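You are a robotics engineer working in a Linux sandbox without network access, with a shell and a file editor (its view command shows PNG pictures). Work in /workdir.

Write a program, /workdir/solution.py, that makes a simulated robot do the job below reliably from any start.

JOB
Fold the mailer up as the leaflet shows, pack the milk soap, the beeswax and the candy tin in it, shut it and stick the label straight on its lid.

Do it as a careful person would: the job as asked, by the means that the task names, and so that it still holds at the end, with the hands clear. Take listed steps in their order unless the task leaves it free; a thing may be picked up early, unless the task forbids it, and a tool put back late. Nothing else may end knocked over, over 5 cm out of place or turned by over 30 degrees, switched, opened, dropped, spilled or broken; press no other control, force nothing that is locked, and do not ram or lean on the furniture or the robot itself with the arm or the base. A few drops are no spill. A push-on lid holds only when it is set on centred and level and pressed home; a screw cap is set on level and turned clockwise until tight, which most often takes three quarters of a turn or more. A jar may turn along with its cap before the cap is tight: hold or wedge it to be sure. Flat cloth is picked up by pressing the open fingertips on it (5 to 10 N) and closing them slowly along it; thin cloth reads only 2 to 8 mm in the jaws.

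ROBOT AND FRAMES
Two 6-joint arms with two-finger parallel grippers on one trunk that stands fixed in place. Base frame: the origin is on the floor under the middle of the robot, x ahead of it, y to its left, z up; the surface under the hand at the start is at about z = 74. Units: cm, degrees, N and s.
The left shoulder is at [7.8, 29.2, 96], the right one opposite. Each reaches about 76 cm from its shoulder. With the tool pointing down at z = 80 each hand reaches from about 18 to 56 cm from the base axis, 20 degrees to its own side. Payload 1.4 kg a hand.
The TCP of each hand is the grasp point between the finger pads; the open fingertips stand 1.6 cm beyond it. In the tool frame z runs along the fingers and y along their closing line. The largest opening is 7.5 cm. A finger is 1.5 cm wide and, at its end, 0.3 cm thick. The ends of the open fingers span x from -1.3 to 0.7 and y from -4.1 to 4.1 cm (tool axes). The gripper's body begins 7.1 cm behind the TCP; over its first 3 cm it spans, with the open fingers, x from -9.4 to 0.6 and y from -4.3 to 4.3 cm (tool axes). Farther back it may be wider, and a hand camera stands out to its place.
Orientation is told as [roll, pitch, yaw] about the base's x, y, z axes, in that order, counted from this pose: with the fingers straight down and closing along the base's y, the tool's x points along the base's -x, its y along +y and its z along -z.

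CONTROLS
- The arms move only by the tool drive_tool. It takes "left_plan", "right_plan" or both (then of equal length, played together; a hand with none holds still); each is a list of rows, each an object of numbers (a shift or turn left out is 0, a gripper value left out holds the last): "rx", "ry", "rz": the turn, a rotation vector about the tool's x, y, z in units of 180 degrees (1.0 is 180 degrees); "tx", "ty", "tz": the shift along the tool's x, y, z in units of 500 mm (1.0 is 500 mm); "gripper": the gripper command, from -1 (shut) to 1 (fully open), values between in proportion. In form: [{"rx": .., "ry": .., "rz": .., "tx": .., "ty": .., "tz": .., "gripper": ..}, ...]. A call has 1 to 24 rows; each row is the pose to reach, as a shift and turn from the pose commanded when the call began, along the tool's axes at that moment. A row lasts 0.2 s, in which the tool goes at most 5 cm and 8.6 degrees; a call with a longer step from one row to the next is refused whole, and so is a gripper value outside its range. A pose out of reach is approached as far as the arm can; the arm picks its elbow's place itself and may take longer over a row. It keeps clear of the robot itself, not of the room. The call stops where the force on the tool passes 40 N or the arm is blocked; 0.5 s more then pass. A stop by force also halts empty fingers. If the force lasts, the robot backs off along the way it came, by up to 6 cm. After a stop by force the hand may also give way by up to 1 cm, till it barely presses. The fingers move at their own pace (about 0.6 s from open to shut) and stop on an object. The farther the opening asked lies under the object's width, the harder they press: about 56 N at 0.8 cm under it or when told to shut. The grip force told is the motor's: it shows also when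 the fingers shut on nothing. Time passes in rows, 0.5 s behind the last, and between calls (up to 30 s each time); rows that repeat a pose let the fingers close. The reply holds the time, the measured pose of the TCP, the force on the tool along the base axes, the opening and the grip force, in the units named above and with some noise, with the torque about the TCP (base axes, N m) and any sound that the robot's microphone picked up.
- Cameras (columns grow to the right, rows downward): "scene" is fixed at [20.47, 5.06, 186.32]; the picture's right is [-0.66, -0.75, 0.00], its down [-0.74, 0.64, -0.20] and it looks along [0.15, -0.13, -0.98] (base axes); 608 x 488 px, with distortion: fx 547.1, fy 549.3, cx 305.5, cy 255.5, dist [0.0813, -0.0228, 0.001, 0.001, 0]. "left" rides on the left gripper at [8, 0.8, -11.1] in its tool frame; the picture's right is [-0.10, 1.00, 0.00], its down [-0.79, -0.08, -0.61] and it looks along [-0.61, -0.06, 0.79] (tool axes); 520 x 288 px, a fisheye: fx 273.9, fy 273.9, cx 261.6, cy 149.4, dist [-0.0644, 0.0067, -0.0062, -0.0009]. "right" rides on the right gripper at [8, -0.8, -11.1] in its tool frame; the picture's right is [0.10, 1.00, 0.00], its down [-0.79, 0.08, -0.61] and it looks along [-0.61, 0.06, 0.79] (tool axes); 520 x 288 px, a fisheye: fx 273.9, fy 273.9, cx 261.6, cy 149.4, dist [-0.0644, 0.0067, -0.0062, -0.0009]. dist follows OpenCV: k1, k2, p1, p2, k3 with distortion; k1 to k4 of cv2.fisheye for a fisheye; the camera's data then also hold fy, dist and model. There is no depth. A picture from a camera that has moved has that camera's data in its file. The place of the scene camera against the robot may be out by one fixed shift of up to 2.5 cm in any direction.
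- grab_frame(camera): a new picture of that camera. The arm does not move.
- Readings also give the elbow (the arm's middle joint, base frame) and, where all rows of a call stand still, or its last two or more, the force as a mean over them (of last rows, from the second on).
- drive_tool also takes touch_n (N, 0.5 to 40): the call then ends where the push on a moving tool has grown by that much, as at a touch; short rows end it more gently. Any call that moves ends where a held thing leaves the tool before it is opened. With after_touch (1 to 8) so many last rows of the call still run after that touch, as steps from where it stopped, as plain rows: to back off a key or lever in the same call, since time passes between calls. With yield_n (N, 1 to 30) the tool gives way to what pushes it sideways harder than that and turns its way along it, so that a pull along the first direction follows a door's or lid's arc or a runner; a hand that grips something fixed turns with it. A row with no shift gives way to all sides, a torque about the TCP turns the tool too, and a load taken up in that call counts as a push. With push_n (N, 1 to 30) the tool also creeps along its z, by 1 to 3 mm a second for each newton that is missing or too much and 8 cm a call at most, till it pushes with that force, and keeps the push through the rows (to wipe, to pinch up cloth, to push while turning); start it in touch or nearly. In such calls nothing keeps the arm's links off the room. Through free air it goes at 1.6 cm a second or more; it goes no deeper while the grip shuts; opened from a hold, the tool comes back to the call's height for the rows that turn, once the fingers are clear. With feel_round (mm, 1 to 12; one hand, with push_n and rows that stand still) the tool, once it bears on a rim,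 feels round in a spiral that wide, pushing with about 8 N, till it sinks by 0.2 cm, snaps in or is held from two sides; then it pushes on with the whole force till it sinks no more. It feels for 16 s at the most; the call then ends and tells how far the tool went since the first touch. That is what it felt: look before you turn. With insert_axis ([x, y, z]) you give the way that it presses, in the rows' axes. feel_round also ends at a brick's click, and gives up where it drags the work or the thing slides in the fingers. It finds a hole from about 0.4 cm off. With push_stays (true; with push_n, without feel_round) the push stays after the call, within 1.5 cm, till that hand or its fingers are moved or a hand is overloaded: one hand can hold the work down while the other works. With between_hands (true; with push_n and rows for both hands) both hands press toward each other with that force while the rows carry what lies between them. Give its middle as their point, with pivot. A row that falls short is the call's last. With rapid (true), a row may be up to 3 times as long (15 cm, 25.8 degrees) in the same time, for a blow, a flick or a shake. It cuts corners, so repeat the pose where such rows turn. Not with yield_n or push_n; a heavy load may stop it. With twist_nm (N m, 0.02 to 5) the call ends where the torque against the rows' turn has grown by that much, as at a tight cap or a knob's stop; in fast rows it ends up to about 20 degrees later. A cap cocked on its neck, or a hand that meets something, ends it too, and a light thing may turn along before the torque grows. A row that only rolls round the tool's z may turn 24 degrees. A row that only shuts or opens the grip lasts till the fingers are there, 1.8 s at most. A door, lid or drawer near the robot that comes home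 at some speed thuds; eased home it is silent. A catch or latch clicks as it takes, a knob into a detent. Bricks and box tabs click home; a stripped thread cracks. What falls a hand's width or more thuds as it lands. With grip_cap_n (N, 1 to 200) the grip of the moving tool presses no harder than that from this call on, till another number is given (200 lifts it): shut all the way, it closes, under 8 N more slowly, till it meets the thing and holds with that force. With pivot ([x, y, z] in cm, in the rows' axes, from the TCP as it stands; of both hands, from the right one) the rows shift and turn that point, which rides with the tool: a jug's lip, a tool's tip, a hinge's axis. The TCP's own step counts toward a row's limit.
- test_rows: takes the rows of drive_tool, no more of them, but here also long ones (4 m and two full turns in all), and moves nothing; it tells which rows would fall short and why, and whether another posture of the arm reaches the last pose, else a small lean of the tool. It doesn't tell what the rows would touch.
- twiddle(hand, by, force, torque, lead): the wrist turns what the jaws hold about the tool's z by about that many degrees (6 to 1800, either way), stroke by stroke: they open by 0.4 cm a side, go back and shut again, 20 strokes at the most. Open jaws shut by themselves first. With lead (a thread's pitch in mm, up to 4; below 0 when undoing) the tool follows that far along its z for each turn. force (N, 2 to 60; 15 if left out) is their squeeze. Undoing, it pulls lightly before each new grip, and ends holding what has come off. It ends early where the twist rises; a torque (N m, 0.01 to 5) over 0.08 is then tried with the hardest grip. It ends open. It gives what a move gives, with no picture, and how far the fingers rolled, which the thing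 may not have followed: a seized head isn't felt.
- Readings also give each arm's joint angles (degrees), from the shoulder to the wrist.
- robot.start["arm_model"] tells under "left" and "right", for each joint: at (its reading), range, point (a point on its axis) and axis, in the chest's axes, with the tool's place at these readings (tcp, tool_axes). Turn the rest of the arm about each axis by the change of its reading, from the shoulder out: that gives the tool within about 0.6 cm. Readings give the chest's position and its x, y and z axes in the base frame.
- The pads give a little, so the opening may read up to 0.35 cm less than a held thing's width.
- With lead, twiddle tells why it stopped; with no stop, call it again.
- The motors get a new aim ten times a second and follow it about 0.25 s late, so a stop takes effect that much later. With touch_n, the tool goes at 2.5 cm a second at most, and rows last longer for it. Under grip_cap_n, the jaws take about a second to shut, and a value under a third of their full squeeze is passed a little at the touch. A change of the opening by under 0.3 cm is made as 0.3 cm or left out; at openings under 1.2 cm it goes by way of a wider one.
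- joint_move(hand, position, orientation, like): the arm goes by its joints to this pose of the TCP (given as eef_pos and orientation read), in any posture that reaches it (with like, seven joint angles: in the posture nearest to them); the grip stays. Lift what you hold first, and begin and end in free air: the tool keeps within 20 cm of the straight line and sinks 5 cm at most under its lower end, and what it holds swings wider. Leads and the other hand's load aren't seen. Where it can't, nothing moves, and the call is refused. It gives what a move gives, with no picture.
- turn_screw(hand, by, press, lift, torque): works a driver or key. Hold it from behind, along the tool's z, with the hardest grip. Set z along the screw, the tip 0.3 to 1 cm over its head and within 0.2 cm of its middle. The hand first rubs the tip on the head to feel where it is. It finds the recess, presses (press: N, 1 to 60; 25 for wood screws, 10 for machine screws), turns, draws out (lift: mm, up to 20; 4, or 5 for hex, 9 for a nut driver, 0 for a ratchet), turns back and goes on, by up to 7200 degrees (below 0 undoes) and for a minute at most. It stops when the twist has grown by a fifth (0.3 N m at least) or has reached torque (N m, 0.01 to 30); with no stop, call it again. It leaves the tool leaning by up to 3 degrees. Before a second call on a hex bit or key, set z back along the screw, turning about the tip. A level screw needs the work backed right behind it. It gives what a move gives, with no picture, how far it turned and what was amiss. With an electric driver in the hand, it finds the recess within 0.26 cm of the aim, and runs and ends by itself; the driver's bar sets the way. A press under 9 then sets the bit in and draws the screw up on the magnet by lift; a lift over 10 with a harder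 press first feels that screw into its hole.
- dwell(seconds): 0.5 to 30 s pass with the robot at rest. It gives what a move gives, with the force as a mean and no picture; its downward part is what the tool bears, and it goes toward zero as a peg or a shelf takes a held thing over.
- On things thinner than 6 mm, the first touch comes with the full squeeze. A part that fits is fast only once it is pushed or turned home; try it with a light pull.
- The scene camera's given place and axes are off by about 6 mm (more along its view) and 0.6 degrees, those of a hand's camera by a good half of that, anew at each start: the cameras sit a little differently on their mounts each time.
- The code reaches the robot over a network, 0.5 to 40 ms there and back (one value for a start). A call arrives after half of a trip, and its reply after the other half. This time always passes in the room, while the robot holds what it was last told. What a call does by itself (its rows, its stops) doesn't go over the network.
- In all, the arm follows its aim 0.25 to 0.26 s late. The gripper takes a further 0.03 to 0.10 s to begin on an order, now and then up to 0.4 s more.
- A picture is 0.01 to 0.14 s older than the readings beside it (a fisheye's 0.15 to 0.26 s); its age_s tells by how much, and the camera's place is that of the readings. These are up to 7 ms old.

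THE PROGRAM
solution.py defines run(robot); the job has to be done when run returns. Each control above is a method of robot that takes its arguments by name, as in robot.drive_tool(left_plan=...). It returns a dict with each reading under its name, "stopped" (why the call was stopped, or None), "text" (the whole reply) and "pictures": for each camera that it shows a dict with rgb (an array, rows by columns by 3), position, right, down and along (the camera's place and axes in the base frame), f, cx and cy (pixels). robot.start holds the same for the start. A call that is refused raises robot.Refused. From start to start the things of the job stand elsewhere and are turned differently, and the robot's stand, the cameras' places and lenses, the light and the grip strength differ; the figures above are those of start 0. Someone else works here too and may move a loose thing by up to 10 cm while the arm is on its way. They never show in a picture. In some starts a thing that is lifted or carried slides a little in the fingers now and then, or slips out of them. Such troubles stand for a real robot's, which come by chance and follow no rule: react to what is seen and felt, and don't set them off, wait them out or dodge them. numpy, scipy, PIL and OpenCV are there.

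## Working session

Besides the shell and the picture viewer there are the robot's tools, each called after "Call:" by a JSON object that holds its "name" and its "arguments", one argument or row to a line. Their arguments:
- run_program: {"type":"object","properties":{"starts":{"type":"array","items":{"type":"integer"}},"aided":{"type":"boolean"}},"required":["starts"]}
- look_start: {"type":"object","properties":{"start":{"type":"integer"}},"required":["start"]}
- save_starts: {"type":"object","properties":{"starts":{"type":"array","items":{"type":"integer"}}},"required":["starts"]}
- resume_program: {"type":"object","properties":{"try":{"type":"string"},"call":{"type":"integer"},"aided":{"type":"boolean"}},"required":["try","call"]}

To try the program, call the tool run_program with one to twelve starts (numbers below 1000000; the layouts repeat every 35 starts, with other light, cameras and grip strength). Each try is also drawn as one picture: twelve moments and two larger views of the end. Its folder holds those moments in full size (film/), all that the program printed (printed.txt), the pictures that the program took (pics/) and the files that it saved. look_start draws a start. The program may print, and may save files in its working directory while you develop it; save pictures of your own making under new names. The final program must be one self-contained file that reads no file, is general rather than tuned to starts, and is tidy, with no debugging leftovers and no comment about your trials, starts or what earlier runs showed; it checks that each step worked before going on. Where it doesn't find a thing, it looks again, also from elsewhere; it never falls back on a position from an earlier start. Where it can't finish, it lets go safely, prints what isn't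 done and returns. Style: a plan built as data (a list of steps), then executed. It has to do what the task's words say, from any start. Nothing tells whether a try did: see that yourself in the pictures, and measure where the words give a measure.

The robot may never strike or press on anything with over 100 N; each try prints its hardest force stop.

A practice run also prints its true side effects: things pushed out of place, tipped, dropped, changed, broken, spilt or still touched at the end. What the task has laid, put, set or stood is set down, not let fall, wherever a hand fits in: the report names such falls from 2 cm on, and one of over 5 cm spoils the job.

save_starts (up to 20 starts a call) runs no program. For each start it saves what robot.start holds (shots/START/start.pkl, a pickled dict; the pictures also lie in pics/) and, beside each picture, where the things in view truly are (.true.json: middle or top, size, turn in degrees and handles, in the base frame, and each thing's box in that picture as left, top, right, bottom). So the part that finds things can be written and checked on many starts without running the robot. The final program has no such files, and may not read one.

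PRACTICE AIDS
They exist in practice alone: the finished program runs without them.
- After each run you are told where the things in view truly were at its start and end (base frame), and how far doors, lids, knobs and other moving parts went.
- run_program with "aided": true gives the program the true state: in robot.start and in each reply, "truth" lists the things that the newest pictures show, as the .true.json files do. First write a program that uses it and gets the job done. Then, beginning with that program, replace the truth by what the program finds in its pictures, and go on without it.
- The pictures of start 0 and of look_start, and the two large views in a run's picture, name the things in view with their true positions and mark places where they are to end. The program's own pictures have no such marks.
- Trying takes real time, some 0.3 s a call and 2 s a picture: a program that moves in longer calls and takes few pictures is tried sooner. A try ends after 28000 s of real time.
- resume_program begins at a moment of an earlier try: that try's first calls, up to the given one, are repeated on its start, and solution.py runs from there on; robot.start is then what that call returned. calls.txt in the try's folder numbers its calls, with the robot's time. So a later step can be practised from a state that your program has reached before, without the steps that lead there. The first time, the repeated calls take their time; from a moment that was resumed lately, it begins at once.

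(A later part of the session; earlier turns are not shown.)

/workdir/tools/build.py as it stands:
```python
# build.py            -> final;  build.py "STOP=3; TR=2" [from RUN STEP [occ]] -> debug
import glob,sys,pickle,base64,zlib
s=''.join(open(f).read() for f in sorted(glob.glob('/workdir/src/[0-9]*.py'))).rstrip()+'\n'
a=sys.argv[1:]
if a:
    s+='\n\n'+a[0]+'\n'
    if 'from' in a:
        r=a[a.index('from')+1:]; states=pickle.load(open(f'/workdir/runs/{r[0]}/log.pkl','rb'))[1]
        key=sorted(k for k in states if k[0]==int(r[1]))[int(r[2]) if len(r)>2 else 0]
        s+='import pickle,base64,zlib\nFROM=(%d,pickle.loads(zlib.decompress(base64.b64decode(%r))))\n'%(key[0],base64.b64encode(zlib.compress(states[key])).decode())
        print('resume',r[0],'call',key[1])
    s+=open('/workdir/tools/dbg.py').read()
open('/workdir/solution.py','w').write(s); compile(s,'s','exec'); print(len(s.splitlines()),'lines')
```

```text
    if rep['time'] > _G.get('TMAX', 1500) + D.t0: raise RuntimeError('time cap')
       ~~~^^^^^^^^
KeyError: 'time'

  10 #5 END M[ 43.    5.4 -11. ] t0  milk soap inM [ 9. 31.  1.] yaw 22 tilt 0 beeswax inM [-2.8 30.1  0.8] yaw -72 tilt 0 candy tin inM [-13.8  23.7   0.9] yaw 43 tilt 0 label inM [ 20.3 -38.2   7.5] yaw 22 tilt 0

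start 9: the program ran to its end; ended at 10 s after 5 calls; force stops 0; side effects: none; picture: runs/047_start9/film.png
truly, at the start (base frame, cm): mailer middle [40.0, -8.6, 74.1], turned 52.0 degrees; milk soap middle [27.4, 26.8, 75.0], turned 85.0 degrees; mailer inside top [39.7, -8.4, 74.3], turned 52.0 degrees; beeswax middle [40.3, 38.2, 74.8], turned -150.0 degrees; candy tin middle [51.0, 29.6, 74.9], turned -146.0 degrees; label middle [54.8, -41.5, 81.5], turned -125.0 degrees; mailer back wall middle [33.0, -3.2, 74.1], turned to -0.0 degrees (shut 90.0, open 0.0); mailer left back ear middle [26.1, -12.4, 74.1], turned to 0.0 degrees (shut 90.0, open 0.0); mailer right lid wing middle [32.5, 10.6, 74.1], turned to 0.0 degrees (shut 90.0, open 0.0); mailer left outer wall middle [32.4, -18.6, 74.1], turned to -0.0 degrees (shut 90.0, open 0.0); mailer left wall top middle [30.2, -21.4, 74.1], turned to 0.0 degrees (shut 90.0, open 0.0); mailer left lid wing middle [19.6, -6.2, 74.1], turned to 0.0 degrees (shut 90.0, open 0.0); mailer lid middle [26.1, 2.2, 74.1], turned to -0.0 degrees (shut 90.0, open 0.0); mailer right back ear middle [40.1, 5.8, 74.1], turned to 0.0 degrees (shut 90.0, open 0.0); mailer front wall middle [47.1, -14.0, 74.1], turned to 0.0 degrees (shut 90.0, open 0.0); mailer left inner wall middle [28.0, -24.2, 74.1], turned to 0.0 degrees (shut 90.0, open 0.0)
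truly, at the end (base frame, cm): mailer middle [40.0, -8.6, 74.1], turned 52.0 degrees; milk soap middle [27.4, 26.8, 75.0], turned 85.0 degrees; mailer inside top [39.7, -8.4, 74.3], turned 52.0 degrees; beeswax middle [40.3, 38.2, 74.8], turned -150.0 degrees; candy tin middle [51.0, 29.6, 74.9], turned -146.0 degrees; label middle [54.8, -41.5, 81.5], turned -125.0 degrees; mailer left inner wall middle [28.0, -24.2, 74.1], turned to 0.0 degrees (shut 90.0, open 0.0); mailer left wall top middle [30.2, -21.4, 74.1], turned to 0.0 degrees (shut 90.0, open 0.0)
truly, parts that move: mailer back wall turns from 90 (shut) to 0 (open) degrees: -0 at the start, -0 to -0 on the way, -0 at the end; mailer left back ear turns from 90 (shut) to 0 (open) degrees: 0 at the start, 0 to 0 on the way, 0 at the end; mailer right lid wing turns from 90 (shut) to 0 (open) degrees: 0 at the start, 0 to 0 on the way, 0 at the end; mailer left outer wall turns from 90 (shut) to 0 (open) degrees: -0 at the start, -0 to -0 on the way, -0 at the end; mailer left wall top turns from 90 (shut) to 0 (open) degrees: 0 at the start, 0 to 0 on the way, 0 at the end; mailer left lid wing turns from 90 (shut) to 0 (open) degrees: 0 at the start, 0 to 0 on the way, 0 at the end; mailer lid turns from 90 (shut) to 0 (open) degrees: -0 at the start, -0 to -0 on the way, -0 at the end; mailer right back ear turns from 90 (shut) to 0 (open) degrees: 0 at the start, 0 to 0 on the way, 0 at the end
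ution.py", line 2211, in run
    step.action(job, *step.arguments)
    ~~~~~~~~~~~^^^^^^^^^^^^^^^^^^^^^^
  File "solution.py", line 2308, in act
    D.states[i, D.calls] = pickle.dumps(snapshot(job)); tr('STEP', i, st.name); save(); st.action(job, *a)
                                                                                        ~~~~~~~~~^^^^^^^^^
  File "solution.py", line 1945, in survey
    data = rig.frame('scene')[0]
           ~~~~~~~~~^^^^^^^^^
  File "solution.py", line 1769, in frame
    return self.call('grab_frame', camera=camera)['pictures'][camera], self.scene_pose, None
           ~~~~~~~~~^^^^^^^^^^^^^^^^^^^^^^^^^^^^^
  File "solution.py", line 1699, in call
    reply = getattr(self.robot, control)(**arguments)
  File "solution.py", line 2249, in f
    if rep['time'] > _G.get('TMAX', 1500) + D.t0: raise RuntimeError('time cap')
       ~~~^^^^^^^^
KeyError: 'time'

  10 #5 END M[ 40.   -8.6 142. ] t0  milk soap inM [ 31.7 -20.1   1. ] yaw -57 tilt 0 beeswax inM [ 28.6 -37.1   0.8] yaw 68 tilt 0 candy tin inM [ 14.9 -36.9   0.9] yaw 72 tilt 0 label inM [-31.9  16.8   7.5] yaw 3 tilt 0

start 10: the program ran to its end; ended at 10 s after 5 calls; force stops 0; side effects: none; picture: runs/047_start10/film.png
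truly, at the start (base frame, cm): mailer middle [38.7, 4.4, 74.1], turned -65.0 degrees; milk soap middle [36.3, 37.4, 75.0], turned -18.0 degrees; mailer inside top [39.0, 4.6, 74.3], turned -65.0 degrees; beeswax middle [40.3, 27.4, 74.8], turned 90.0 degrees; candy tin middle [47.6, 30.8, 74.9], turned -179.0 degrees; label middle [45.7, -25.5, 81.5], turned -96.0 degrees; mailer front wall middle [30.7, 0.6, 74.1], turned to 0.0 degrees (shut 90.0, open 0.0); mailer right front ear middle [35.7, -9.8, 74.1], turned to 0.0 degrees (shut 90.0, open 0.0); mailer left inner wall middle [30.2, 22.2, 74.2], turned to -0.0 degrees (shut 90.0, open 0.0); mailer left wall top middle [31.7, 19.0, 74.2], turned to -0.0 degrees (shut 90.0, open 0.0); mailer left front ear middle [25.8, 11.0, 74.2], turned to 0.0 degrees (shut 90.0, open 0.0); mailer left outer wall middle [33.3, 15.8, 74.2], turned to 0.0 degrees (shut 90.0, open 0.0); mailer right outer wall middle [44.1, -7.0, 74.2], turned to 0.0 degrees (shut 90.0, open 0.0); mailer left back ear middle [41.7, 18.5, 74.2], turned to 0.0 degrees (shut 90.0, open 0.0); mailer right wall top middle [45.6, -10.2, 74.2], turned to -0.0 degrees (shut 90.0, open 0.0); mailer right inner wall middle [47.1, -13.4, 74.2], turned to -0.0 degrees (shut 90.0, open 0.0)
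truly, at the end (base frame, cm): mailer middle [38.7, 4.4, 74.1], turned -65.0 degrees; milk soap middle [36.3, 37.4, 75.0], turned -18.0 degrees; mailer inside top [39.0, 4.6, 74.3], turned -65.0 degrees; beeswax middle [40.3, 27.4, 74.8], turned 90.0 degrees; candy tin middle [47.6, 30.8, 74.9], turned -179.0 degrees; label middle [45.7, -25.5, 81.5], turned -96.0 degrees
truly, parts that move: mailer front wall turns from 90 (shut) to 0 (open) degrees: 0 at the start, 0 to 0 on the way, 0 at the end; mailer right front ear turns from 90 (shut) to 0 (open) degrees: 0 at the start, 0 to 0 on the way, 0 at the end; mailer left inner wall turns from 90 (shut) to 0 (open) degrees: -0 at the start, -0 to -0 on the way, -0 at the end; mailer left wall top turns from 90 (shut) to 0 (open) degrees: -0 at the start, -0 to -0 on the way, -0 at the end; mailer left front ear turns from 90 (shut) to 0 (open) degrees: 0 at the start, 0 to 0 on the way, 0 at the end; mailer left outer wall turns from 90 (shut) to 0 (open) degrees: 0 at the start, 0 to 0 on the way, 0 at the end; mailer right outer wall turns from 90 (shut) to 0 (open) degrees: 0 at the start, 0 to 0 on the way, 0 at the end; mailer left back ear turns from 90 (shut) to 0 (open) degrees: 0 at the start, 0 to 0 on the way, 0 at the end
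ution.py", line 2211, in run
    step.action(job, *step.arguments)
    ~~~~~~~~~~~^^^^^^^^^^^^^^^^^^^^^^
  File "solution.py", line 2308, in act
    D.states[i, D.calls] = pickle.dumps(snapshot(job)); tr('STEP', i, st.name); save(); st.action(job, *a)
                                                                                        ~~~~~~~~~^^^^^^^^^
  File "solution.py", line 1945, in survey
    data = rig.frame('scene')[0]
           ~~~~~~~~~^^^^^^^^^
  File "solution.py", line 1769, in frame
    return self.call('grab_frame', camera=camera)['pictures'][camera], self.scene_pose, None
           ~~~~~~~~~^^^^^^^^^^^^^^^^^^^^^^^^^^^^^
  File "solution.py", line 1699, in call
    reply = getattr(self.robot, control)(**arguments)
  File "solution.py", line 2249, in f
    if rep['time'] > _G.get('TMAX', 1500) + D.t0: raise RuntimeError('time cap')
       ~~~^^^^^^^^
KeyError: 'time'

  10 #5 END M[38.7  4.4 25. ] t0  milk soap inM [11.8 30.9  1. ] yaw -43 tilt 0 beeswax inM [11.2 20.2  0.8] yaw 65 tilt 0 candy tin inM [19.2 20.2  0.9] yaw -24 tilt 0 label inM [ -6.3 -30.1   7.5] yaw -31 tilt 0

start 11: the program ran to its end; ended at 8 s after 5 calls; force stops 0; side effects: none; picture: runs/047_start11/film.png
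truly, at the start (base frame, cm): mailer middle [38.1, -0.4, 74.1], turned -25.0 degrees; milk soap middle [50.8, 43.5, 75.0], turned 15.0 degrees; mailer inside top [38.2, 0.0, 74.3], turned -25.0 degrees; beeswax middle [40.6, 36.6, 74.8], turned -156.0 degrees; candy tin middle [65.2, 24.5, 74.9], turned 124.0 degrees; label middle [32.4, -33.7, 81.5], turned -91.0 degrees; label feeder middle [36.2, -33.8, 77.7], turned -91.0 degrees; mailer left lid wing middle [36.1, 20.1, 74.1], turned to 0.0 degrees (shut 90.0, open 0.0); mailer tuck flap middle [49.2, 23.1, 74.1], turned to -0.0 degrees (shut 90.0, open 0.0); mailer lid middle [45.6, 15.6, 74.1], turned to -0.0 degrees (shut 90.0, open 0.0); mailer left back ear middle [31.4, 12.5, 74.1], turned to 0.0 degrees (shut 90.0, open 0.0); mailer back wall middle [41.9, 7.7, 74.1], turned to -0.0 degrees (shut 90.0, open 0.0); mailer right lid wing middle [55.2, 11.0, 74.1], turned to 0.0 degrees (shut 90.0, open 0.0); mailer left wall top middle [23.5, 6.6, 74.1], turned to -0.0 degrees (shut 90.0, open 0.0); mailer left outer wall middle [26.7, 5.0, 74.1], turned to -0.0 degrees (shut 90.0, open 0.0); mailer left inner wall middle [20.3, 8.1, 74.1], turned to -0.0 degrees (shut 90.0, open 0.0)
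truly, at the end (base frame, cm): mailer middle [38.1, -0.4, 74.1], turned -25.0 degrees; milk soap middle [50.8, 43.5, 75.0], turned 15.0 degrees; mailer inside top [38.2, 0.0, 74.3], turned -25.0 degrees; beeswax middle [40.6, 36.6, 74.8], turned -156.0 degrees; candy tin middle [65.2, 24.5, 74.9], turned 124.0 degrees; label middle [32.4, -33.7, 81.5], turned -91.0 degrees; label feeder middle [36.2, -33.8, 77.7], turned -91.0 degrees
truly, parts that move: mailer left lid wing turns from 90 (shut) to 0 (open) degrees: 0 at the start, 0 to 0 on the way, 0 at the end; mailer tuck flap turns from 90 (shut) to 0 (open) degrees: -0 at the start, -0 to -0 on the way, -0 at the end; mailer lid turns from 90 (shut) to 0 (open) degrees: -0 at the start, -0 to -0 on the way, -0 at the end; mailer left back ear turns from 90 (shut) to 0 (open) degrees: 0 at the start, 0 to 0 on the way, 0 at the end; mailer back wall turns from 90 (shut) to 0 (open) degrees: -0 at the start, -0 to -0 on the way, -0 at the end; mailer right lid wing turns from 90 (shut) to 0 (open) degrees: 0 at the start, 0 to 0 on the way, 0 at the end; mailer left wall top turns from 90 (shut) to 0 (open) degrees: -0 at the start, -0 to -0 on the way, -0 at the end; mailer left outer wall turns from 90 (shut) to 0 (open) degrees: -0 at the start, -0 to -0 on the way, -0 at the end
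ution.py", line 2211, in run
    step.action(job, *step.arguments)
    ~~~~~~~~~~~^^^^^^^^^^^^^^^^^^^^^^
  File "solution.py", line 2308, in act
    D.states[i, D.calls] = pickle.dumps(snapshot(job)); tr('STEP', i, st.name); save(); st.action(job, *a)
                                                                                        ~~~~~~~~~^^^^^^^^^
  File "solution.py", line 1945, in survey
    data = rig.frame('scene')[0]
           ~~~~~~~~~^^^^^^^^^
  File "solution.py", line 1769, in frame
    return self.call('grab_frame', camera=camera)['pictures'][camera], self.scene_pose, None
           ~~~~~~~~~^^^^^^^^^^^^^^^^^^^^^^^^^^^^^
  File "solution.py", line 1699, in call
    reply = getattr(self.robot, control)(**arguments)
  File "solution.py", line 2249, in f
    if rep['time'] > _G.get('TMAX', 1500) + D.t0: raise RuntimeError('time cap')
       ~~~^^^^^^^^
KeyError: 'time'

   8 #5 END M[38.1 -0.4 65. ] t0  milk soap inM [45.2  7.   1. ] yaw -50 tilt 0 beeswax inM [34.6 13.4  0.8] yaw -41 tilt 0 candy tin inM [ 34.  -14.    0.9] yaw 59 tilt 0 label inM [-32.6  -8.9   7.5] yaw -66 tilt 0
```

```bash
cd /workdir && sed -i "s/if rep\['time'\] > _G/if rep.get('time', 0) > _G/" tools/dbg.py && python3 tools/build.py "STOP=2; TR=3; TMAX=1400" && cat tools/tv.py && cat tools/dry.py | head -70
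```

```text
2315 lines
# compact trace viewer: tv.py RUNDIR from_regex nlines [occurrence]
import sys,re
L=open('/workdir/runs/%s/trace.txt'%sys.argv[1]).read().splitlines()
occ=int(sys.argv[4]) if len(sys.argv)>4 else 0
i=[k for k,l in enumerate(L) if re.search(sys.argv[2],l)][occ]
last={}; lastM=''
for l in L[i:i+int(sys.argv[3])]:
    m=re.search(r'M\[([^\]]*)\] t(\S+)(.*)$',l)
    if m:
        rest=m.group(3); extra=''
        k=re.search(r'(milk soap|beeswax|candy tin|label) inM.*',rest)
        if k: extra=k.group(0); rest=rest[:k.start()]
        a=dict(re.findall(r'(\w+) (-?\d+)',rest)); ch=['%s %s'%(k,a.get(k,'0')) for k in sorted({*a,*last}) if abs(int(a.get(k,0))-int(last.get(k,0)))>=1]
        M=' '.join(m.group(1).split())+' t'+m.group(2); last=a
        l=l[:m.start()]+(M if M!=lastM else '')+' '+' '.join(ch)+' '+extra; lastM=M
    l=re.sub(r'\[ +','[',l); l=re.sub(r' +\]',']',l); l=re.sub(r'\.(?=[ \]])','',l); l=re.sub(r' +',' ',l).replace('-0 ','0 ').replace('0.','.') if False else re.sub(r' +',' ',l)
    if 'travel' in l and l.rstrip().endswith('|'): continue
    print(l.strip())
# offline run on a fake robot with painted pictures:  dry.py STARTS [-v]
exec(open('/workdir/tools/lib.py').read())
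V='-v' in sys.argv
class Fake:
    class Refused(Exception): pass
    def __init__(s,n):
        s.start=start(n); s.L=dict(s.start); s.T=truth(n); s.room=randerr(troom(n),n); s.n=n; s.t=0; s.calls=s.pics=0; s.job=None
        s.items={k:tsite(s.T[k],0) for k in ITEMS}; s.label=tsite(s.T['label']); s.site=tsite(s.T['mailer']); s.w={h:7.5 for h in HANDS}; s.worst={}
        for h in HANDS: seat(s.room.arms[h],h,n)
        s.P={h:(np.array(s.start[h+'_eef_pos']),reading(s.start,h)[1]) for h in HANDS}
    def q(s,h): p,R=s.P[h]; return s.room.arms[h].nominal_joints(p+1.6*R[:,2],R)
    def reply(s,**k):
        for h,(p,R) in s.P.items():
            s.L[h+'_eef_pos']=list(p); s.L[h+'_orientation']=list(Rotation.from_matrix(R@LEVEL).as_euler('xyz',degrees=True)); c=s.job.carried
            s.L[h+'_grip_width']=max(s.w[h],ITEMS[c].width if c in ITEMS and h=='left' else .22)
        return dict(s.L,text='',stopped=None,time=s.t,heard='click',**k)
    def note(s,k,v):
        if v<0:
            f=sys._getframe(); o=[]
            while f:
                if f.f_code.co_filename.endswith('80_job.py'): o.append(f.f_code.co_name)
                f=f.f_back
            k=(k,'T' if 'travel' in o else 'M'); s.worst[k]=min(s.worst.get(k,0),round(float(v),1))
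    def drive_tool(s,**a):
        P0=dict(s.P); n=max(len(a.get(h+'_plan',[])) for h in HANDS); s.calls+=1; s.t+=n*.2+.5; assert 0<n<=24
        for i in range(n):
            H={}
            for h in HANDS:
                if h+'_plan' in a:
                    r=a[h+'_plan'][i]; p0,R0=P0[h]; p=p0+R0@[r['tx'],r['ty'],r['tz']]*50; R=R0@rot(np.array([r['rx'],r['ry'],r['rz']])*180)
                    assert norm(p-s.P[h][0])<5 and norm(turn_between(R,s.P[h][1]))<8.6,'long row'
                    s.P[h]=p,R; s.w[h]=3.75*(r['gripper']+1)
                q,re=s.q(h); A=s.room.arms[h]; H[h]=A.hull(A.nominal(q),s.w[h])
                if h+'_plan' in a:
                    s.note(h[0]+'joint',joint_slack(q)-.01); s.note(h[0]+'reach',re-.01); s.note('trunk',s.room.trunk_clearance(H[h]))
                    if s.job.room.site is not None and sys._getframe(3).f_code.co_name=='travel':
                        hh=A.hull(A.posture(q),s.w[h]); s.note(h[0]+'loose',s.job.room.loose_clearance(hh)); s.note(h[0]+'room',s.job.room.clearance(hh)+.5)
            s.note('gap',hull_gap(H['left'],H['right'])+.3)
        return s.reply()
    def joint_move(s,hand,position,orientation,like):
        s.P[hand]=np.array(position),Rotation.from_euler('xyz',orientation,degrees=True).as_matrix()@LEVEL; s.t+=1; return s.reply()
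    def dwell(s,seconds): s.t+=seconds; return s.reply()
    def grab_frame(s,camera):
        d=dict(s.start['pictures'][camera]); s.pics+=1; j=s.job; r=s.room; P=Picture.__new__(Picture); P.lens=d
        if camera=='scene': P.position,P.axes=camera_pose(d)
        else:
            A=r.arms[camera]; q=s.q(camera)[0]; P.position,P.axes=A.camera(q); p,R=A.camera(q,np.zeros(17)); d.update(position=p,right=R[:,0],down=R[:,1],along=R[:,2])
        im=np.zeros_like(d['rgb']); im[:]=(170,130,90)
        def paint(pts,c):
            pts=np.concatenate([np.linspace(a,b,12) for a,b in zip(pts,np.roll(pts,-1,0))]); cv2.fillPoly(im,[np.round(P.project(pts)*16).astype(np.int32)],c,cv2.LINE_AA,4)
        def box(site,L,W,z): return at_site(site,np.c_[footprint(L,W),np.full(len(footprint(L,W)),z)])
        for x in np.arange(0,70,10):
            for y in np.arange(0,130,10):
                b=box([r.near+x+5,RIGHT[s.n]+y+5,0],10.3,10.4,0)
                if (((b-P.position)@P.axes)[:,2]>-2).all(): paint(b,(105,138,120))
        l=r.leaflet; paint(np.array([[l[0]+l[2]*y+z*.58,l[1]+y,74+z] for y,z in ((-21,0),(21,0),(21,26),(-21,26))]),(240,240,235))
        for z in np.arange(0,7.6,1.5): paint(box(s.label+np.r_[heading(s.label[2])[:2]*3.8,0],12,12.01,z),(50,52,60))
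        if not s.peeled: paint(box(s.label,9,6,7.5),(240,240,245))
        site,ang=(s.site,{}) if j.room.site is None else (s.site,s.ang)
        for pts in np.split(mailer_shape(site,ang).points+UP*.1,RIM_SPLITS): cv2.fillPoly(im,[np.round(P.project(pts)*16).astype(np.int32)],(215,165,105),cv2.LINE_AA,4)
        for k,t in s.items.items():
            if ang.get('lid',0)>30: break
            for z in (0,1,ITEMS[k].height): paint(box(t,*ITEMS[k][:2],z),{'m':(165,215,185),'b':(235,200,60),'c':(215,70,60)}[k[0]])
        d['rgb']=im; return s.reply(pictures={camera:d})
    peeled=False; ang={}
_Job=Job
class Job(_Job):
    def __init__(s,robot):
        super().__init__(robot); robot.job=s; s.F=robot; pm=s.room.place_mailer
        def hook(site,angles):
```

Call:
{"name": "run_program", "arguments": {
  "starts": [2],
  "aided": true
}}

```text
start 2: the program ran to its end; ended at 72 s after 37 calls; force stops 0; side effects: none; picture: runs/048_start2/film.png
truly, at the start (base frame, cm): mailer middle [38.2, 9.4, 74.1], turned -90.0 degrees; milk soap middle [57.4, 47.5, 75.0], turned 2.0 degrees; mailer inside top [38.6, 9.4, 74.3], turned -90.0 degrees; beeswax middle [51.8, 34.0, 74.8], turned -124.0 degrees; candy tin middle [60.3, 29.4, 74.9], turned -157.0 degrees; label middle [59.2, -28.2, 81.5], turned -94.0 degrees; mailer right front ear middle [29.4, -2.0, 74.1], turned to -0.0 degrees (shut 90.0, open 0.0); mailer front wall middle [29.4, 9.5, 74.1], turned to 0.0 degrees (shut 90.0, open 0.0); mailer right outer wall middle [38.1, -3.2, 74.1], turned to -0.0 degrees (shut 90.0, open 0.0); mailer right wall top middle [38.1, -6.7, 74.1], turned to 0.0 degrees (shut 90.0, open 0.0); mailer right inner wall middle [38.1, -10.3, 74.1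], turned to 0.0 degrees (shut 90.0, open 0.0); mailer left front ear middle [29.5, 21.0, 74.1], turned to -0.0 degrees (shut 90.0, open 0.0); mailer right back ear middle [46.9, -2.1, 74.1], turned to 0.0 degrees (shut 90.0, open 0.0); mailer left inner wall middle [38.4, 29.2, 74.1], turned to 0.0 degrees (shut 90.0, open 0.0); mailer left wall top middle [38.3, 25.6, 74.1], turned to 0.0 degrees (shut 90.0, open 0.0); mailer left outer wall middle [38.3, 22.0, 74.1], turned to -0.0 degrees (shut 90.0, open 0.0)
truly, at the end (base frame, cm): mailer middle [38.2, 9.4, 74.1], turned -90.0 degrees; milk soap middle [57.4, 47.5, 75.0], turned 2.0 degrees; mailer inside top [38.6, 9.4, 74.3], turned -90.0 degrees; beeswax middle [51.8, 34.0, 74.8], turned -124.0 degrees; candy tin middle [60.3, 29.4, 74.9], turned -157.0 degrees; label middle [59.2, -28.2, 81.5], turned -94.0 degrees; mailer left inner wall middle [38.4, 29.2, 74.1], turned to 0.0 degrees (shut 90.0, open 0.0); mailer left front ear middle [29.5, 21.0, 74.1], turned to -0.0 degrees (shut 90.0, open 0.0); mailer left wall top middle [38.3, 25.6, 74.1], turned to 0.0 degrees (shut 90.0, open 0.0); mailer left outer wall middle [38.3, 22.0, 74.1], turned to -0.0 degrees (shut 90.0, open 0.0); mailer left back ear middle [47.1, 20.9, 74.1], turned to 0.0 degrees (shut 90.0, open 0.0)
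truly, parts that move: mailer right front ear turns from 90 (shut) to 0 (open) degrees: -0 at the start, -0 to -0 on the way, -0 at the end; mailer front wall turns from 90 (shut) to 0 (open) degrees: 0 at the start, 0 to 0 on the way, 0 at the end; mailer right outer wall turns from 90 (shut) to 0 (open) degrees: -0 at the start, -0 to -0 on the way, -0 at the end; mailer right wall top turns from 90 (shut) to 0 (open) degrees: 0 at the start, 0 to 0 on the way, 0 at the end; mailer right inner wall turns from 90 (shut) to 0 (open) degrees: 0 at the start, 0 to 0 on the way, 0 at the end; mailer left front ear turns from 90 (shut) to 0 (open) degrees: -0 at the start, -0 to -0 on the way, -0 at the end; mailer right back ear turns from 90 (shut) to 0 (open) degrees: 0 at the start, 0 to 0 on the way, 0 at the end; mailer left inner wall turns from 90 (shut) to 0 (open) degrees: 0 at the start, 0 to 0 on the way, 0 at the end
The mailer is folded, packed, shut and labelled.
  72 #37 END M[38.2  9.4  0. ] t0
```

```bash
cd /workdir && python3 tools/build.py "STOP=99; TR=3; TMAX=1400"
```

```text
2315 lines
```

Call:
{"name": "run_program", "arguments": {
  "starts": [0,1,2,3,4,5,6,7,8,9,10,11],
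  "aided": true
}}

```text
start 0: the program ran to its end; ended at 816 s after 389 calls; force stops 0; side effects: none; picture: runs/049_start0/film.png
truly, at the start (base frame, cm): mailer middle [33.0, 0.0, 74.1], turned -77.0 degrees; milk soap middle [46.2, 25.9, 75.0], turned 151.0 degrees; mailer inside top [33.3, 0.1, 74.3], turned -77.0 degrees; beeswax middle [61.9, 18.4, 74.8], turned 33.0 degrees; candy tin middle [34.1, 38.8, 74.9], turned -42.0 degrees; label middle [40.0, -45.0, 81.5], turned -114.0 degrees; mailer front wall middle [24.3, -2.0, 74.1], turned to 0.0 degrees (shut 90.0, open 0.0); mailer right front ear middle [27.0, -13.2, 74.1], turned to -0.0 degrees (shut 90.0, open 0.0); mailer right outer wall middle [35.8, -12.2, 74.1], turned to -0.0 degrees (shut 90.0, open 0.0); mailer right wall top middle [36.6, -15.7, 74.1], turned to 0.0 degrees (shut 90.0, open 0.0); mailer left front ear middle [21.8, 9.2, 74.1], turned to -0.0 degrees (shut 90.0, open 0.0); mailer left inner wall middle [28.5, 19.2, 74.1], turned to 0.0 degrees (shut 90.0, open 0.0); mailer left wall top middle [29.3, 15.8, 74.1], turned to 0.0 degrees (shut 90.0, open 0.0); mailer left outer wall middle [30.1, 12.3, 74.1], turned to -0.0 degrees (shut 90.0, open 0.0); mailer back wall middle [41.6, 2.0, 74.1], turned to -0.0 degrees (shut 90.0, open 0.0); mailer right inner wall middle [37.4, -19.2, 74.1], turned to 0.0 degrees (shut 90.0, open 0.0)
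truly, at the end (base frame, cm): mailer middle [41.9, 3.8, 74.1], turned -91.0 degrees; milk soap middle [45.0, 50.0, 75.0], turned -153.0 degrees; mailer inside top [42.3, 3.8, 74.3], turned -91.0 degrees; beeswax middle [54.3, 45.9, 74.8], turned 18.0 degrees; candy tin middle [34.1, 38.8, 74.9], turned -42.0 degrees; label middle [40.0, -45.0, 81.5], turned -114.0 degrees; label feeder middle [43.5, -46.5, 77.7], turned -114.0 degrees; mailer left inner wall middle [42.2, 23.6, 74.2], turned to -0.0 degrees (shut 90.0, open 0.0); mailer left front ear middle [35.8, 15.4, 77.2], turned to -9.7 degrees (shut 90.0, open 0.0); mailer left wall top middle [42.1, 20.0, 74.2], turned to -0.0 degrees (shut 90.0, open 0.0); mailer left outer wall middle [42.1, 16.4, 74.2], turned to 0.2 degrees (shut 90.0, open 0.0)
truly, parts that move: mailer front wall turns from 90 (shut) to 0 (open) degrees: 0 at the start, 0 to 145.2 on the way, 86 at the end; mailer right front ear turns from 90 (shut) to 0 (open) degrees: -0 at the start, -24 to 172 on the way, 104.6 at the end; mailer right outer wall turns from 90 (shut) to 0 (open) degrees: -0 at the start, -0.1 to 90.4 on the way, 10.8 at the end; mailer right wall top turns from 90 (shut) to 0 (open) degrees: 0 at the start, 0 to 134.6 on the way, 131.3 at the end; mailer left front ear turns from 90 (shut) to 0 (open) degrees: -0 at the start, -24 to -0 on the way, -9.7 at the end; mailer left inner wall turns from 90 (shut) to 0 (open) degrees: 0 at the start, 0 to 0 on the way, -0 at the end; mailer left wall top turns from 90 (shut) to 0 (open) degrees: 0 at the start, 0 to 0 on the way, -0 at the end; mailer left outer wall turns from 90 (shut) to 0 (open) degrees: -0 at the start, -0 to 0.5 on the way, 0.2 at the end
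Trouble in "fold the right ears in": the right front ear stands at only -1 degrees
 427 #192 TROUBLE the right front ear stands at only -1 degrees | M[43.4  3.8 -1. ] t0 back 70 front 91 Lbe -14 Lfe -10 Rbe 87 Rfe 93
Trouble in "roll the right wall over the ears": the right outer stands at only 51 degrees
 550 #250 TROUBLE the right outer stands at only 51 degrees | M[43.1  3.8 -1. ] t0 back 86 front 90 Lbe -14 Lfe -10 Rbe 90 Rfe 89 Ri 36 Ro 51 Rt 57
Trouble in "roll the right wall over the ears": the right outer stands at only -15 degrees
 605 #281 TROUBLE the right outer stands at only -15 degrees | M[42.9  4.   0. ] t0 back 71 front 90 Lbe -14 Lfe -10 Rbe 91 Rfe 107 Ri 52 Ro 14 Rt 129
Trouble in "stand the back wall upright": the back stands at only 78 degrees
 643 #302 TROUBLE the back stands at only 78 degrees | M[42.8  4.   0. ] t0 back 77 front 90 Lbe -14 Lfe -10 Rbe 89 Rfe 104 Ri 48 Rt 131 Rw 7
Trouble in "lift the right wall": the right outer stands at only 16 degrees
 707 #333 TROUBLE the right outer stands at only 16 degrees | M[42.5  3.9  0. ] t0 back 77 front 90 Lbe -14 Lfe -10 Rbe 88 Rfe 104 Ri 50 Ro 9 Rt 132 Rw 8
Trouble in "lift the right wall": the right outer stands at only 12 degrees
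 756 #358 TROUBLE the right outer stands at only 12 degrees | M[42.2  3.9 -1. ] t0 back 77 front 90 Lbe -14 Lfe -10 Rbe 88 Rfe 104 Ri 50 Ro 10 Rt 131 Rw 8
Trouble in "lift the right wall": the right outer stands at only 14 degrees
 806 #383 TROUBLE the right outer stands at only 14 degrees | M[41.9  3.8 -1. ] t0 back 76 front 90 Lbe -14 Lfe -10 Rbe 88 Rfe 105 Ri 50 Ro 11 Rt 131 Rw 8
Not done: lift the right wall; roll the right wall over the ears; click the right wall home; place the mailer for its left side; fold the left ears in; stand the back wall upright; lift the left wall; roll the left wall over the ears; click the left wall home; place the box for closing; pack the milk soap; pack the beeswax; pack the candy tin; shut the lid with its wings and flap inside; stick the label on the lid; press the label down
 816 #389 END M[41.9  3.8 -1. ] t0 back 76 front 86 Lbe -14 Lfe -10 Rbe 88 Rfe 105 Ri 50 Ro 11 Rt 131 Rw 8 milk soap inM [ 2.3 46.2  1. ] yaw 28 tilt 0 beeswax inM [11.7 42.3  0.8] yaw 19 tilt 0 candy tin inM [-8.4 34.9  0.9] yaw -41 tilt 0 label inM [ -1.  -48.8   7.5] yaw -23 tilt 0

start 1: the program ran to its end; ended at 784 s after 365 calls; force stops 0; side effects: none; picture: runs/049_start1/film.png
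truly, at the start (base frame, cm): mailer middle [25.2, -2.1, 74.1], turned -76.0 degrees; milk soap middle [49.1, 21.9, 75.0], turned 170.0 degrees; mailer inside top [25.6, -2.0, 74.3], turned -76.0 degrees; beeswax middle [30.3, 29.2, 74.8], turned -46.0 degrees; candy tin middle [56.0, 32.4, 74.9], turned 59.0 degrees; label middle [39.0, -42.4, 81.5], turned -92.0 degrees; mailer right outer wall middle [28.2, -14.3, 74.1], turned to -0.0 degrees (shut 90.0, open 0.0); mailer back wall middle [33.8, 0.0, 74.1], turned to -0.0 degrees (shut 90.0, open 0.0); mailer front wall middle [16.6, -4.2, 74.1], turned to -0.0 degrees (shut 90.0, open 0.0); mailer right back ear middle [36.5, -11.2, 74.1], turned to 0.0 degrees (shut 90.0, open 0.0); mailer right wall top middle [29.1, -17.8, 74.1], turned to 0.0 degrees (shut 90.0, open 0.0); mailer right front ear middle [19.4, -15.4, 74.1], turned to -0.0 degrees (shut 90.0, open 0.0); mailer right inner wall middle [29.9, -21.2, 74.1], turned to 0.0 degrees (shut 90.0, open 0.0); mailer left outer wall middle [22.2, 10.1, 74.1], turned to -0.0 degrees (shut 90.0, open 0.0); mailer right lid wing middle [44.9, -8.2, 74.1], turned to 0.0 degrees (shut 90.0, open 0.0); mailer lid middle [42.3, 2.1, 74.1], turned to -0.0 degrees (shut 90.0, open 0.0)
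truly, at the end (base frame, cm): mailer middle [39.5, 8.1, 74.1], turned -85.0 degrees; milk soap middle [49.8, 51.7, 75.0], turned -153.0 degrees; mailer inside top [39.9, 8.2, 74.3], turned -85.0 degrees; candy tin middle [56.0, 32.4, 74.9], turned 59.0 degrees; label middle [39.0, -42.4, 81.5], turned -92.0 degrees; label feeder middle [42.8, -42.5, 77.7], turned -92.0 degrees; mailer left inner wall middle [37.7, 27.7, 74.2], turned to 0.0 degrees (shut 90.0, open 0.0); mailer left front ear middle [32.2, 18.9, 77.2], turned to -8.8 degrees (shut 90.0, open 0.0); mailer left wall top middle [38.0, 24.2, 74.2], turned to -0.0 degrees (shut 90.0, open 0.0); mailer left lid wing middle [45.7, 19.4, 86.1], turned to 0.1 degrees (shut 90.0, open 0.0); mailer left outer wall middle [38.3, 20.7, 74.2], turned to 0.3 degrees (shut 90.0, open 0.0); mailer left back ear middle [44.9, 20.1, 77.2], turned to -8.8 degrees (shut 90.0, open 0.0)
truly, parts that move: mailer right outer wall turns from 90 (shut) to 0 (open) degrees: -0 at the start, -0 to 90.5 on the way, 18.4 at the end; mailer back wall turns from 90 (shut) to 0 (open) degrees: -0 at the start, -0 to 146.1 on the way, 81.8 at the end; mailer front wall turns from 90 (shut) to 0 (open) degrees: -0 at the start, -0 to 144.7 on the way, 85.2 at the end; mailer right back ear turns from 90 (shut) to 0 (open) degrees: 0 at the start, -26.6 to 159.1 on the way, 92.9 at the end; mailer right wall top turns from 90 (shut) to 0 (open) degrees: 0 at the start, 0 to 57.7 on the way, 27.8 at the end; mailer right front ear turns from 90 (shut) to 0 (open) degrees: -0 at the start, -22.4 to 166.6 on the way, 95.9 at the end; mailer right inner wall turns from 90 (shut) to 0 (open) degrees: 0 at the start, 0 to 134.5 on the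 way, 78.3 at the end; mailer left outer wall turns from 90 (shut) to 0 (open) degrees: -0 at the start, -0 to 0.8 on the way, 0.3 at the end
Trouble in "place the mailer for its right side": left hand out of reach, approached as far as the arm can: row 2 (row 2: the arm would meet the robot's body; short by 0.9 cm and 0.0 degrees)
 406 #185 TROUBLE left hand out of reach, approached as far as the arm can: row 2 (row 2: the arm would meet the robot's body; short by 0.9 cm and 0.0 degrees) | M[36.5 -2.2 92. ] t0 back 82 front 85 Lbe -12 Lfe -9 Rbe -12 Rfe -9
Trouble in "fold the right ears in": the right back ear stands at only 31 degrees
 482 #216 TROUBLE the right back ear stands at only 31 degrees | M[40.1  8.4  6. ] t0 back 75 front 89 Lbe -12 Lfe -9 Rbe 32 Rfe 93
Trouble in "roll the right wall over the ears": stopped in row 3 (right hand): the held thing left the tool; the commanded pose is now the measured one
 605 #272 TROUBLE stopped in row 3 (right hand): the held thing left the tool; the commanded pose is now the measured one | M[39.7  7.7  4. ] t1 back 63 front 90 Lbe -9 Lfe -9 Rbe 64 Rfe 96 Ri 63 Ro 47 Rt 28
Trouble in "roll the right wall over the ears": the right outer stands at only 3 degrees
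 680 #312 TROUBLE the right outer stands at only 3 degrees | M[39.6  7.8  4. ] t0 back 69 front 90 Lbe -9 Lfe -9 Rbe 92 Rfe 96 Ri 64 Ro 41 Rt 28
Trouble in "roll the right wall over the ears": the right outer stands at only 2 degrees
 774 #359 TROUBLE the right outer stands at only 2 degrees | M[39.5  8.1  6. ] t0 back 82 front 90 Lbe -9 Lfe -9 Rbe 93 Rfe 96 Ri 78 Ro 18 Rt 28
Not done: roll the right wall over the ears; click the right wall home; place the mailer for its left side; fold the left ears in; stand the back wall upright; lift the left wall; roll the left wall over the ears; click the left wall home; place the box for closing; pack the milk soap; pack the beeswax; pack the candy tin; shut the lid with its wings and flap inside; stick the label on the lid; press the label down
 784 #365 END M[39.5  8.1  5. ] t0 back 82 front 85 Lbe -9 Lfe -9 Rbe 93 Rfe 96 Ri 78 Ro 18 Rt 28 milk soap inM [14.1 42.5  1. ] yaw 22 tilt 0 beeswax inM [-0.9 44.6  0.8] yaw 35 tilt 0 candy tin inM [18.6 22.8  0.9] yaw 54 tilt 0 label inM [ -4.9 -50.3   7.5] yaw -7 tilt 0

start 2: the program ran to its end; ended at 739 s after 352 calls; force stops 0; side effects: none; picture: runs/049_start2/film.png
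truly, at the start (base frame, cm): mailer middle [38.2, 9.4, 74.1], turned -90.0 degrees; milk soap middle [57.4, 47.5, 75.0], turned 2.0 degrees; mailer inside top [38.6, 9.4, 74.3], turned -90.0 degrees; beeswax middle [51.8, 34.0, 74.8], turned -124.0 degrees; candy tin middle [60.3, 29.4, 74.9], turned -157.0 degrees; label middle [59.2, -28.2, 81.5], turned -94.0 degrees; mailer right front ear middle [29.4, -2.0, 74.1], turned to -0.0 degrees (shut 90.0, open 0.0); mailer front wall middle [29.4, 9.5, 74.1], turned to 0.0 degrees (shut 90.0, open 0.0); mailer right outer wall middle [38.1, -3.2, 74.1], turned to -0.0 degrees (shut 90.0, open 0.0); mailer right wall top middle [38.1, -6.7, 74.1], turned to 0.0 degrees (shut 90.0, open 0.0); mailer right inner wall middle [38.1, -10.3, 74.1], turned to 0.0 degrees (shut 90.0, open 0.0); mailer left front ear middle [29.5, 21.0, 74.1], turned to -0.0 degrees (shut 90.0, open 0.0); mailer right back ear middle [46.9, -2.1, 74.1], turned to 0.0 degrees (shut 90.0, open 0.0); mailer left inner wall middle [38.4, 29.2, 74.1], turned to 0.0 degrees (shut 90.0, open 0.0); mailer left wall top middle [38.3, 25.6, 74.1], turned to 0.0 degrees (shut 90.0, open 0.0); mailer left outer wall middle [38.3, 22.0, 74.1], turned to -0.0 degrees (shut 90.0, open 0.0)
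truly, at the end (base frame, cm): mailer middle [39.1, 11.5, 74.1], turned -85.0 degrees; milk soap middle [57.4, 47.5, 75.0], turned 2.0 degrees; mailer inside top [39.5, 11.5, 74.3], turned -85.0 degrees; beeswax middle [51.7, 61.4, 74.8], turned -147.0 degrees; candy tin middle [40.8, 61.3, 74.9], turned -116.0 degrees; label middle [59.2, -28.2, 81.5], turned -94.0 degrees; mailer left inner wall middle [37.2, 31.1, 74.2], turned to -0.0 degrees (shut 90.0, open 0.0); mailer left front ear middle [31.7, 22.3, 77.2], turned to -10.0 degrees (shut 90.0, open 0.0); mailer left wall top middle [37.5, 27.6, 74.2], turned to -0.0 degrees (shut 90.0, open 0.0); mailer left lid wing middle [44.5, 22.7, 86.1], turned to 0.1 degrees (shut 90.0, open 0.0); mailer left outer wall middle [37.9, 24.0, 74.2], turned to 0.4 degrees (shut 90.0, open 0.0); mailer left back ear middle [44.4, 23.5, 77.2], turned to -11.9 degrees (shut 90.0, open 0.0); mailer tuck flap middle [46.1, 12.2, 94.5], turned to -1.3 degrees (shut 90.0, open 0.0); mailer front wall middle [33.2, 10.9, 77.4], turned to 85.6 degrees (shut 90.0, open 0.0)
truly, parts that move: mailer right front ear turns from 90 (shut) to 0 (open) degrees: -0 at the start, -24.5 to 168.1 on the way, 96.9 at the end; mailer front wall turns from 90 (shut) to 0 (open) degrees: 0 at the start, 0 to 145.4 on the way, 85.6 at the end; mailer right outer wall turns from 90 (shut) to 0 (open) degrees: -0 at the start, -0 to 90.6 on the way, 47.1 at the end; mailer right wall top turns from 90 (shut) to 0 (open) degrees: 0 at the start, -0.1 to 92.8 on the way, 46.9 at the end; mailer right inner wall turns from 90 (shut) to 0 (open) degrees: 0 at the start, 0 to 111.1 on the way, 63 at the end; mailer left front ear turns from 90 (shut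) to 0 (open) degrees: -0 at the start, -24.5 to -0 on the way, -10 at the end; mailer right back ear turns from 90 (shut) to 0 (open) degrees: 0 at the start, -27.4 to 151.2 on the way, 87.4 at the end; mailer left inner wall turns from 90 (shut) to 0 (open) degrees: 0 at the start, 0 to 0 on the way, -0 at the end
Trouble in "fold the right ears in": the right front ear stands at only -1 degrees
 417 #190 TROUBLE the right front ear stands at only -1 degrees | M[39.2 11.2  5. ] t0 back 69 front 91 Lbe -12 Lfe -10 Rbe 85 Rfe 92
Trouble in "lift the right wall": the right outer stands at only 1 degrees
 512 #232 TROUBLE the right outer stands at only 1 degrees | M[39.2 11.3  5. ] t0 back 85 front 90 Lbe -12 Lfe -10 Rbe 87 Rfe 97
Trouble in "roll the right wall over the ears": the right outer stands at only 56 degrees
 606 #278 TROUBLE the right outer stands at only 56 degrees | M[39.1 11.3  5. ] t0 back 84 front 90 Lbe -12 Lfe -10 Rbe 86 Rfe 89 Ri 63 Ro 52 Rt 51
Trouble in "roll the right wall over the ears": the right outer stands at only 46 degrees
 660 #309 TROUBLE the right outer stands at only 46 degrees | M[39.2 11.5  6. ] t0 back 85 front 90 Lbe -12 Lfe -10 Rbe 87 Rfe 89 Ri 63 Ro 47 Rt 50
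Trouble in "roll the right wall over the ears": the right outer stands at only 47 degrees
 729 #346 TROUBLE the right outer stands at only 47 degrees | M[39.1 11.5  5. ] t0 back 85 front 90 Lbe -12 Lfe -10 Rbe 87 Rfe 97 Ri 63 Ro 47 Rt 47
Not done: roll the right wall over the ears; click the right wall home; place the mailer for its left side; fold the left ears in; stand the back wall upright; lift the left wall; roll the left wall over the ears; click the left wall home; place the box for closing; pack the milk soap; pack the beeswax; pack the candy tin; shut the lid with its wings and flap inside; stick the label on the lid; press the label down
 740 #352 END M[39.1 11.5  5. ] t0 back 85 front 86 Lbe -12 Lfe -10 Rbe 87 Rfe 97 Ri 63 Ro 47 Rt 47 milk soap inM [21.4 34.3  1. ] yaw -3 tilt 0 beeswax inM [16.9 48.6  0.8] yaw 28 tilt 0 candy tin inM [ 6.  49.5  0.9] yaw 59 tilt 0 label inM [ 16.6 -41.3   7.5] yaw -9 tilt 0

start 3: the program ran to its end; ended at 752 s after 348 calls; force stops 1, the hardest at 40 N; side effects: none; picture: runs/049_start3/film.png
truly, at the start (base frame, cm): mailer middle [45.0, 4.7, 74.1], turned -117.0 degrees; milk soap middle [45.6, 31.6, 75.0], turned -56.0 degrees; mailer inside top [45.3, 4.5, 74.3], turned -117.0 degrees; beeswax middle [64.5, 24.3, 74.8], turned -35.0 degrees; candy tin middle [49.3, 42.9, 74.9], turned 132.0 degrees; label middle [43.3, -34.2, 81.5], turned -103.0 degrees; mailer right front ear middle [32.0, -1.6, 74.1], turned to -0.0 degrees (shut 90.0, open 0.0); mailer right wall top middle [37.7, -9.8, 74.1], turned to 0.0 degrees (shut 90.0, open 0.0); mailer right outer wall middle [39.3, -6.6, 74.1], turned to -0.0 degrees (shut 90.0, open 0.0); mailer right inner wall middle [36.1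, -12.9, 74.1], turned to 0.0 degrees (shut 90.0, open 0.0); mailer front wall middle [37.1, 8.7, 74.1], turned to 0.0 degrees (shut 90.0, open 0.0); mailer right back ear middle [47.6, -9.6, 74.1], turned to 0.0 degrees (shut 90.0, open 0.0); mailer back wall middle [52.9, 0.6, 74.1], turned to -0.0 degrees (shut 90.0, open 0.0); mailer left front ear middle [42.4, 18.9, 74.1], turned to -0.0 degrees (shut 90.0, open 0.0); mailer right lid wing middle [55.9, -12.8, 74.1], turned to 0.0 degrees (shut 90.0, open 0.0); mailer left outer wall middle [50.7, 15.9, 74.1], turned to -0.0 degrees (shut 90.0, open 0.0)
truly, at the end (base frame, cm): mailer middle [39.9, 12.5, 74.1], turned -88.0 degrees; milk soap middle [45.7, 56.0, 75.0], turned 32.0 degrees; mailer inside top [40.3, 12.5, 74.3], turned -88.0 degrees; beeswax middle [61.4, 56.6, 74.8], turned 26.0 degrees; candy tin middle [53.1, 48.1, 74.9], turned 141.0 degrees; label middle [43.3, -34.2, 81.5], turned -103.0 degrees; mailer left front ear middle [33.3, 23.8, 77.2], turned to -7.1 degrees (shut 90.0, open 0.0); mailer left inner wall middle [39.3, 32.2, 74.2], turned to -0.0 degrees (shut 90.0, open 0.0); label feeder middle [47.0, -35.0, 77.7], turned -103.0 degrees; mailer left wall top middle [39.4, 28.7, 74.2], turned to -0.0 degrees (shut 90.0, open 0.0); mailer left lid wing middle [46.1, 23.3, 86.1], turned to 0.1 degrees (shut 90.0, open 0.0); mailer left outer wall middle [39.5, 25.1, 74.2], turned to 0.4 degrees (shut 90.0, open 0.0); mailer left back ear middle [45.9, 24.2, 77.2], turned to -11.4 degrees (shut 90.0, open 0.0); mailer tuck flap middle [47.1, 12.8, 94.5], turned to -1.4 degrees (shut 90.0, open 0.0); mailer front wall middle [34.0, 12.3, 77.4], turned to 84.6 degrees (shut 90.0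, open 0.0); mailer lid middle [46.5, 12.8, 86.1], turned to 1.3 degrees (shut 90.0, open 0.0)
truly, parts that move: mailer right front ear turns from 90 (shut) to 0 (open) degrees: -0 at the start, -19.8 to 165 on the way, 92 at the end; mailer right wall top turns from 90 (shut) to 0 (open) degrees: 0 at the start, 0 to 69.1 on the way, 38.7 at the end; mailer right outer wall turns from 90 (shut) to 0 (open) degrees: -0 at the start, -0 to 90.4 on the way, 49.6 at the end; mailer right inner wall turns from 90 (shut) to 0 (open) degrees: 0 at the start, 0 to 111.4 on the way, 63.7 at the end; mailer front wall turns from 90 (shut) to 0 (open) degrees: 0 at the start, 0 to 143.7 on the way, 84.6 at the end; mailer right back ear turns from 90 (shut) to 0 (open) degrees: 0 at the start, -26.4 to 152.9 on the way, 86.1 at the end; mailer back wall turns from 90 (shut) to 0 (open) degrees: -0 at the start, -0 to 146 on the way, 85.1 at the end; mailer left front ear turns from 90 (shut) to 0 (open) degrees: -0 at the start, -19.8 to -0 on the way, -7.1 at the end
Trouble in "turn the blank across the table": stopped in row 11 (right hand): the force on the tool passed its limit at 40 N (the readings are from after the stop); the commanded pose is now the measured one
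 210 #97 TROUBLE stopped in row 11 (right hand): the force on the tool passed its limit at 40 N (the readings are from after the stop); the commanded pose is now the measured one | M[40.6 14.9 57. ] t0 
Trouble in "roll the right wall over the ears": the right outer stands at only 52 degrees
 600 #268 TROUBLE the right outer stands at only 52 degrees | M[39.8 12.3  5. ] t0 back 84 front 92 Lbe -11 Lfe -7 Rbe 86 Rfe 89 Ri 64 Ro 51 Rt 39 Rw 3
Trouble in "roll the right wall over the ears": the right outer stands at only 55 degrees
 670 #305 TROUBLE the right outer stands at only 55 degrees | M[39.9 12.4  3. ] t0 back 85 front 90 Lbe -11 Lfe -7 Rbe 86 Rfe 91 Ri 64 Ro 50 Rt 39
Trouble in "roll the right wall over the ears": the right outer stands at only 49 degrees
 741 #342 TROUBLE the right outer stands at only 49 degrees | M[39.9 12.5  2. ] t0 back 85 front 90 Lbe -11 Lfe -7 Rbe 86 Rfe 92 Ri 64 Ro 50 Rt 39 Rw 3
Not done: roll the right wall over the ears; click the right wall home; place the mailer for its left side; fold the left ears in; stand the back wall upright; lift the left wall; roll the left wall over the ears; click the left wall home; place the box for closing; pack the milk soap; pack the beeswax; pack the candy tin; shut the lid with its wings and flap inside; stick the label on the lid; press the label down
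 752 #348 END M[39.9 12.5  2. ] t0 back 85 front 85 Lbe -11 Lfe -7 Rbe 86 Rfe 92 Ri 64 Ro 50 Rt 39 Rw 3 milk soap inM [ 7.3 43.3  1. ] yaw 30 tilt 0 beeswax inM [23.  43.3  0.8] yaw 24 tilt 0 candy tin inM [14.4 35.1  0.9] yaw -41 tilt 0 label inM [  1.8 -46.8   7.5] yaw -15 tilt 0

start 4: the program ran to its end; ended at 649 s after 304 calls; force stops 0; side effects: none; picture: runs/049_start4/film.png
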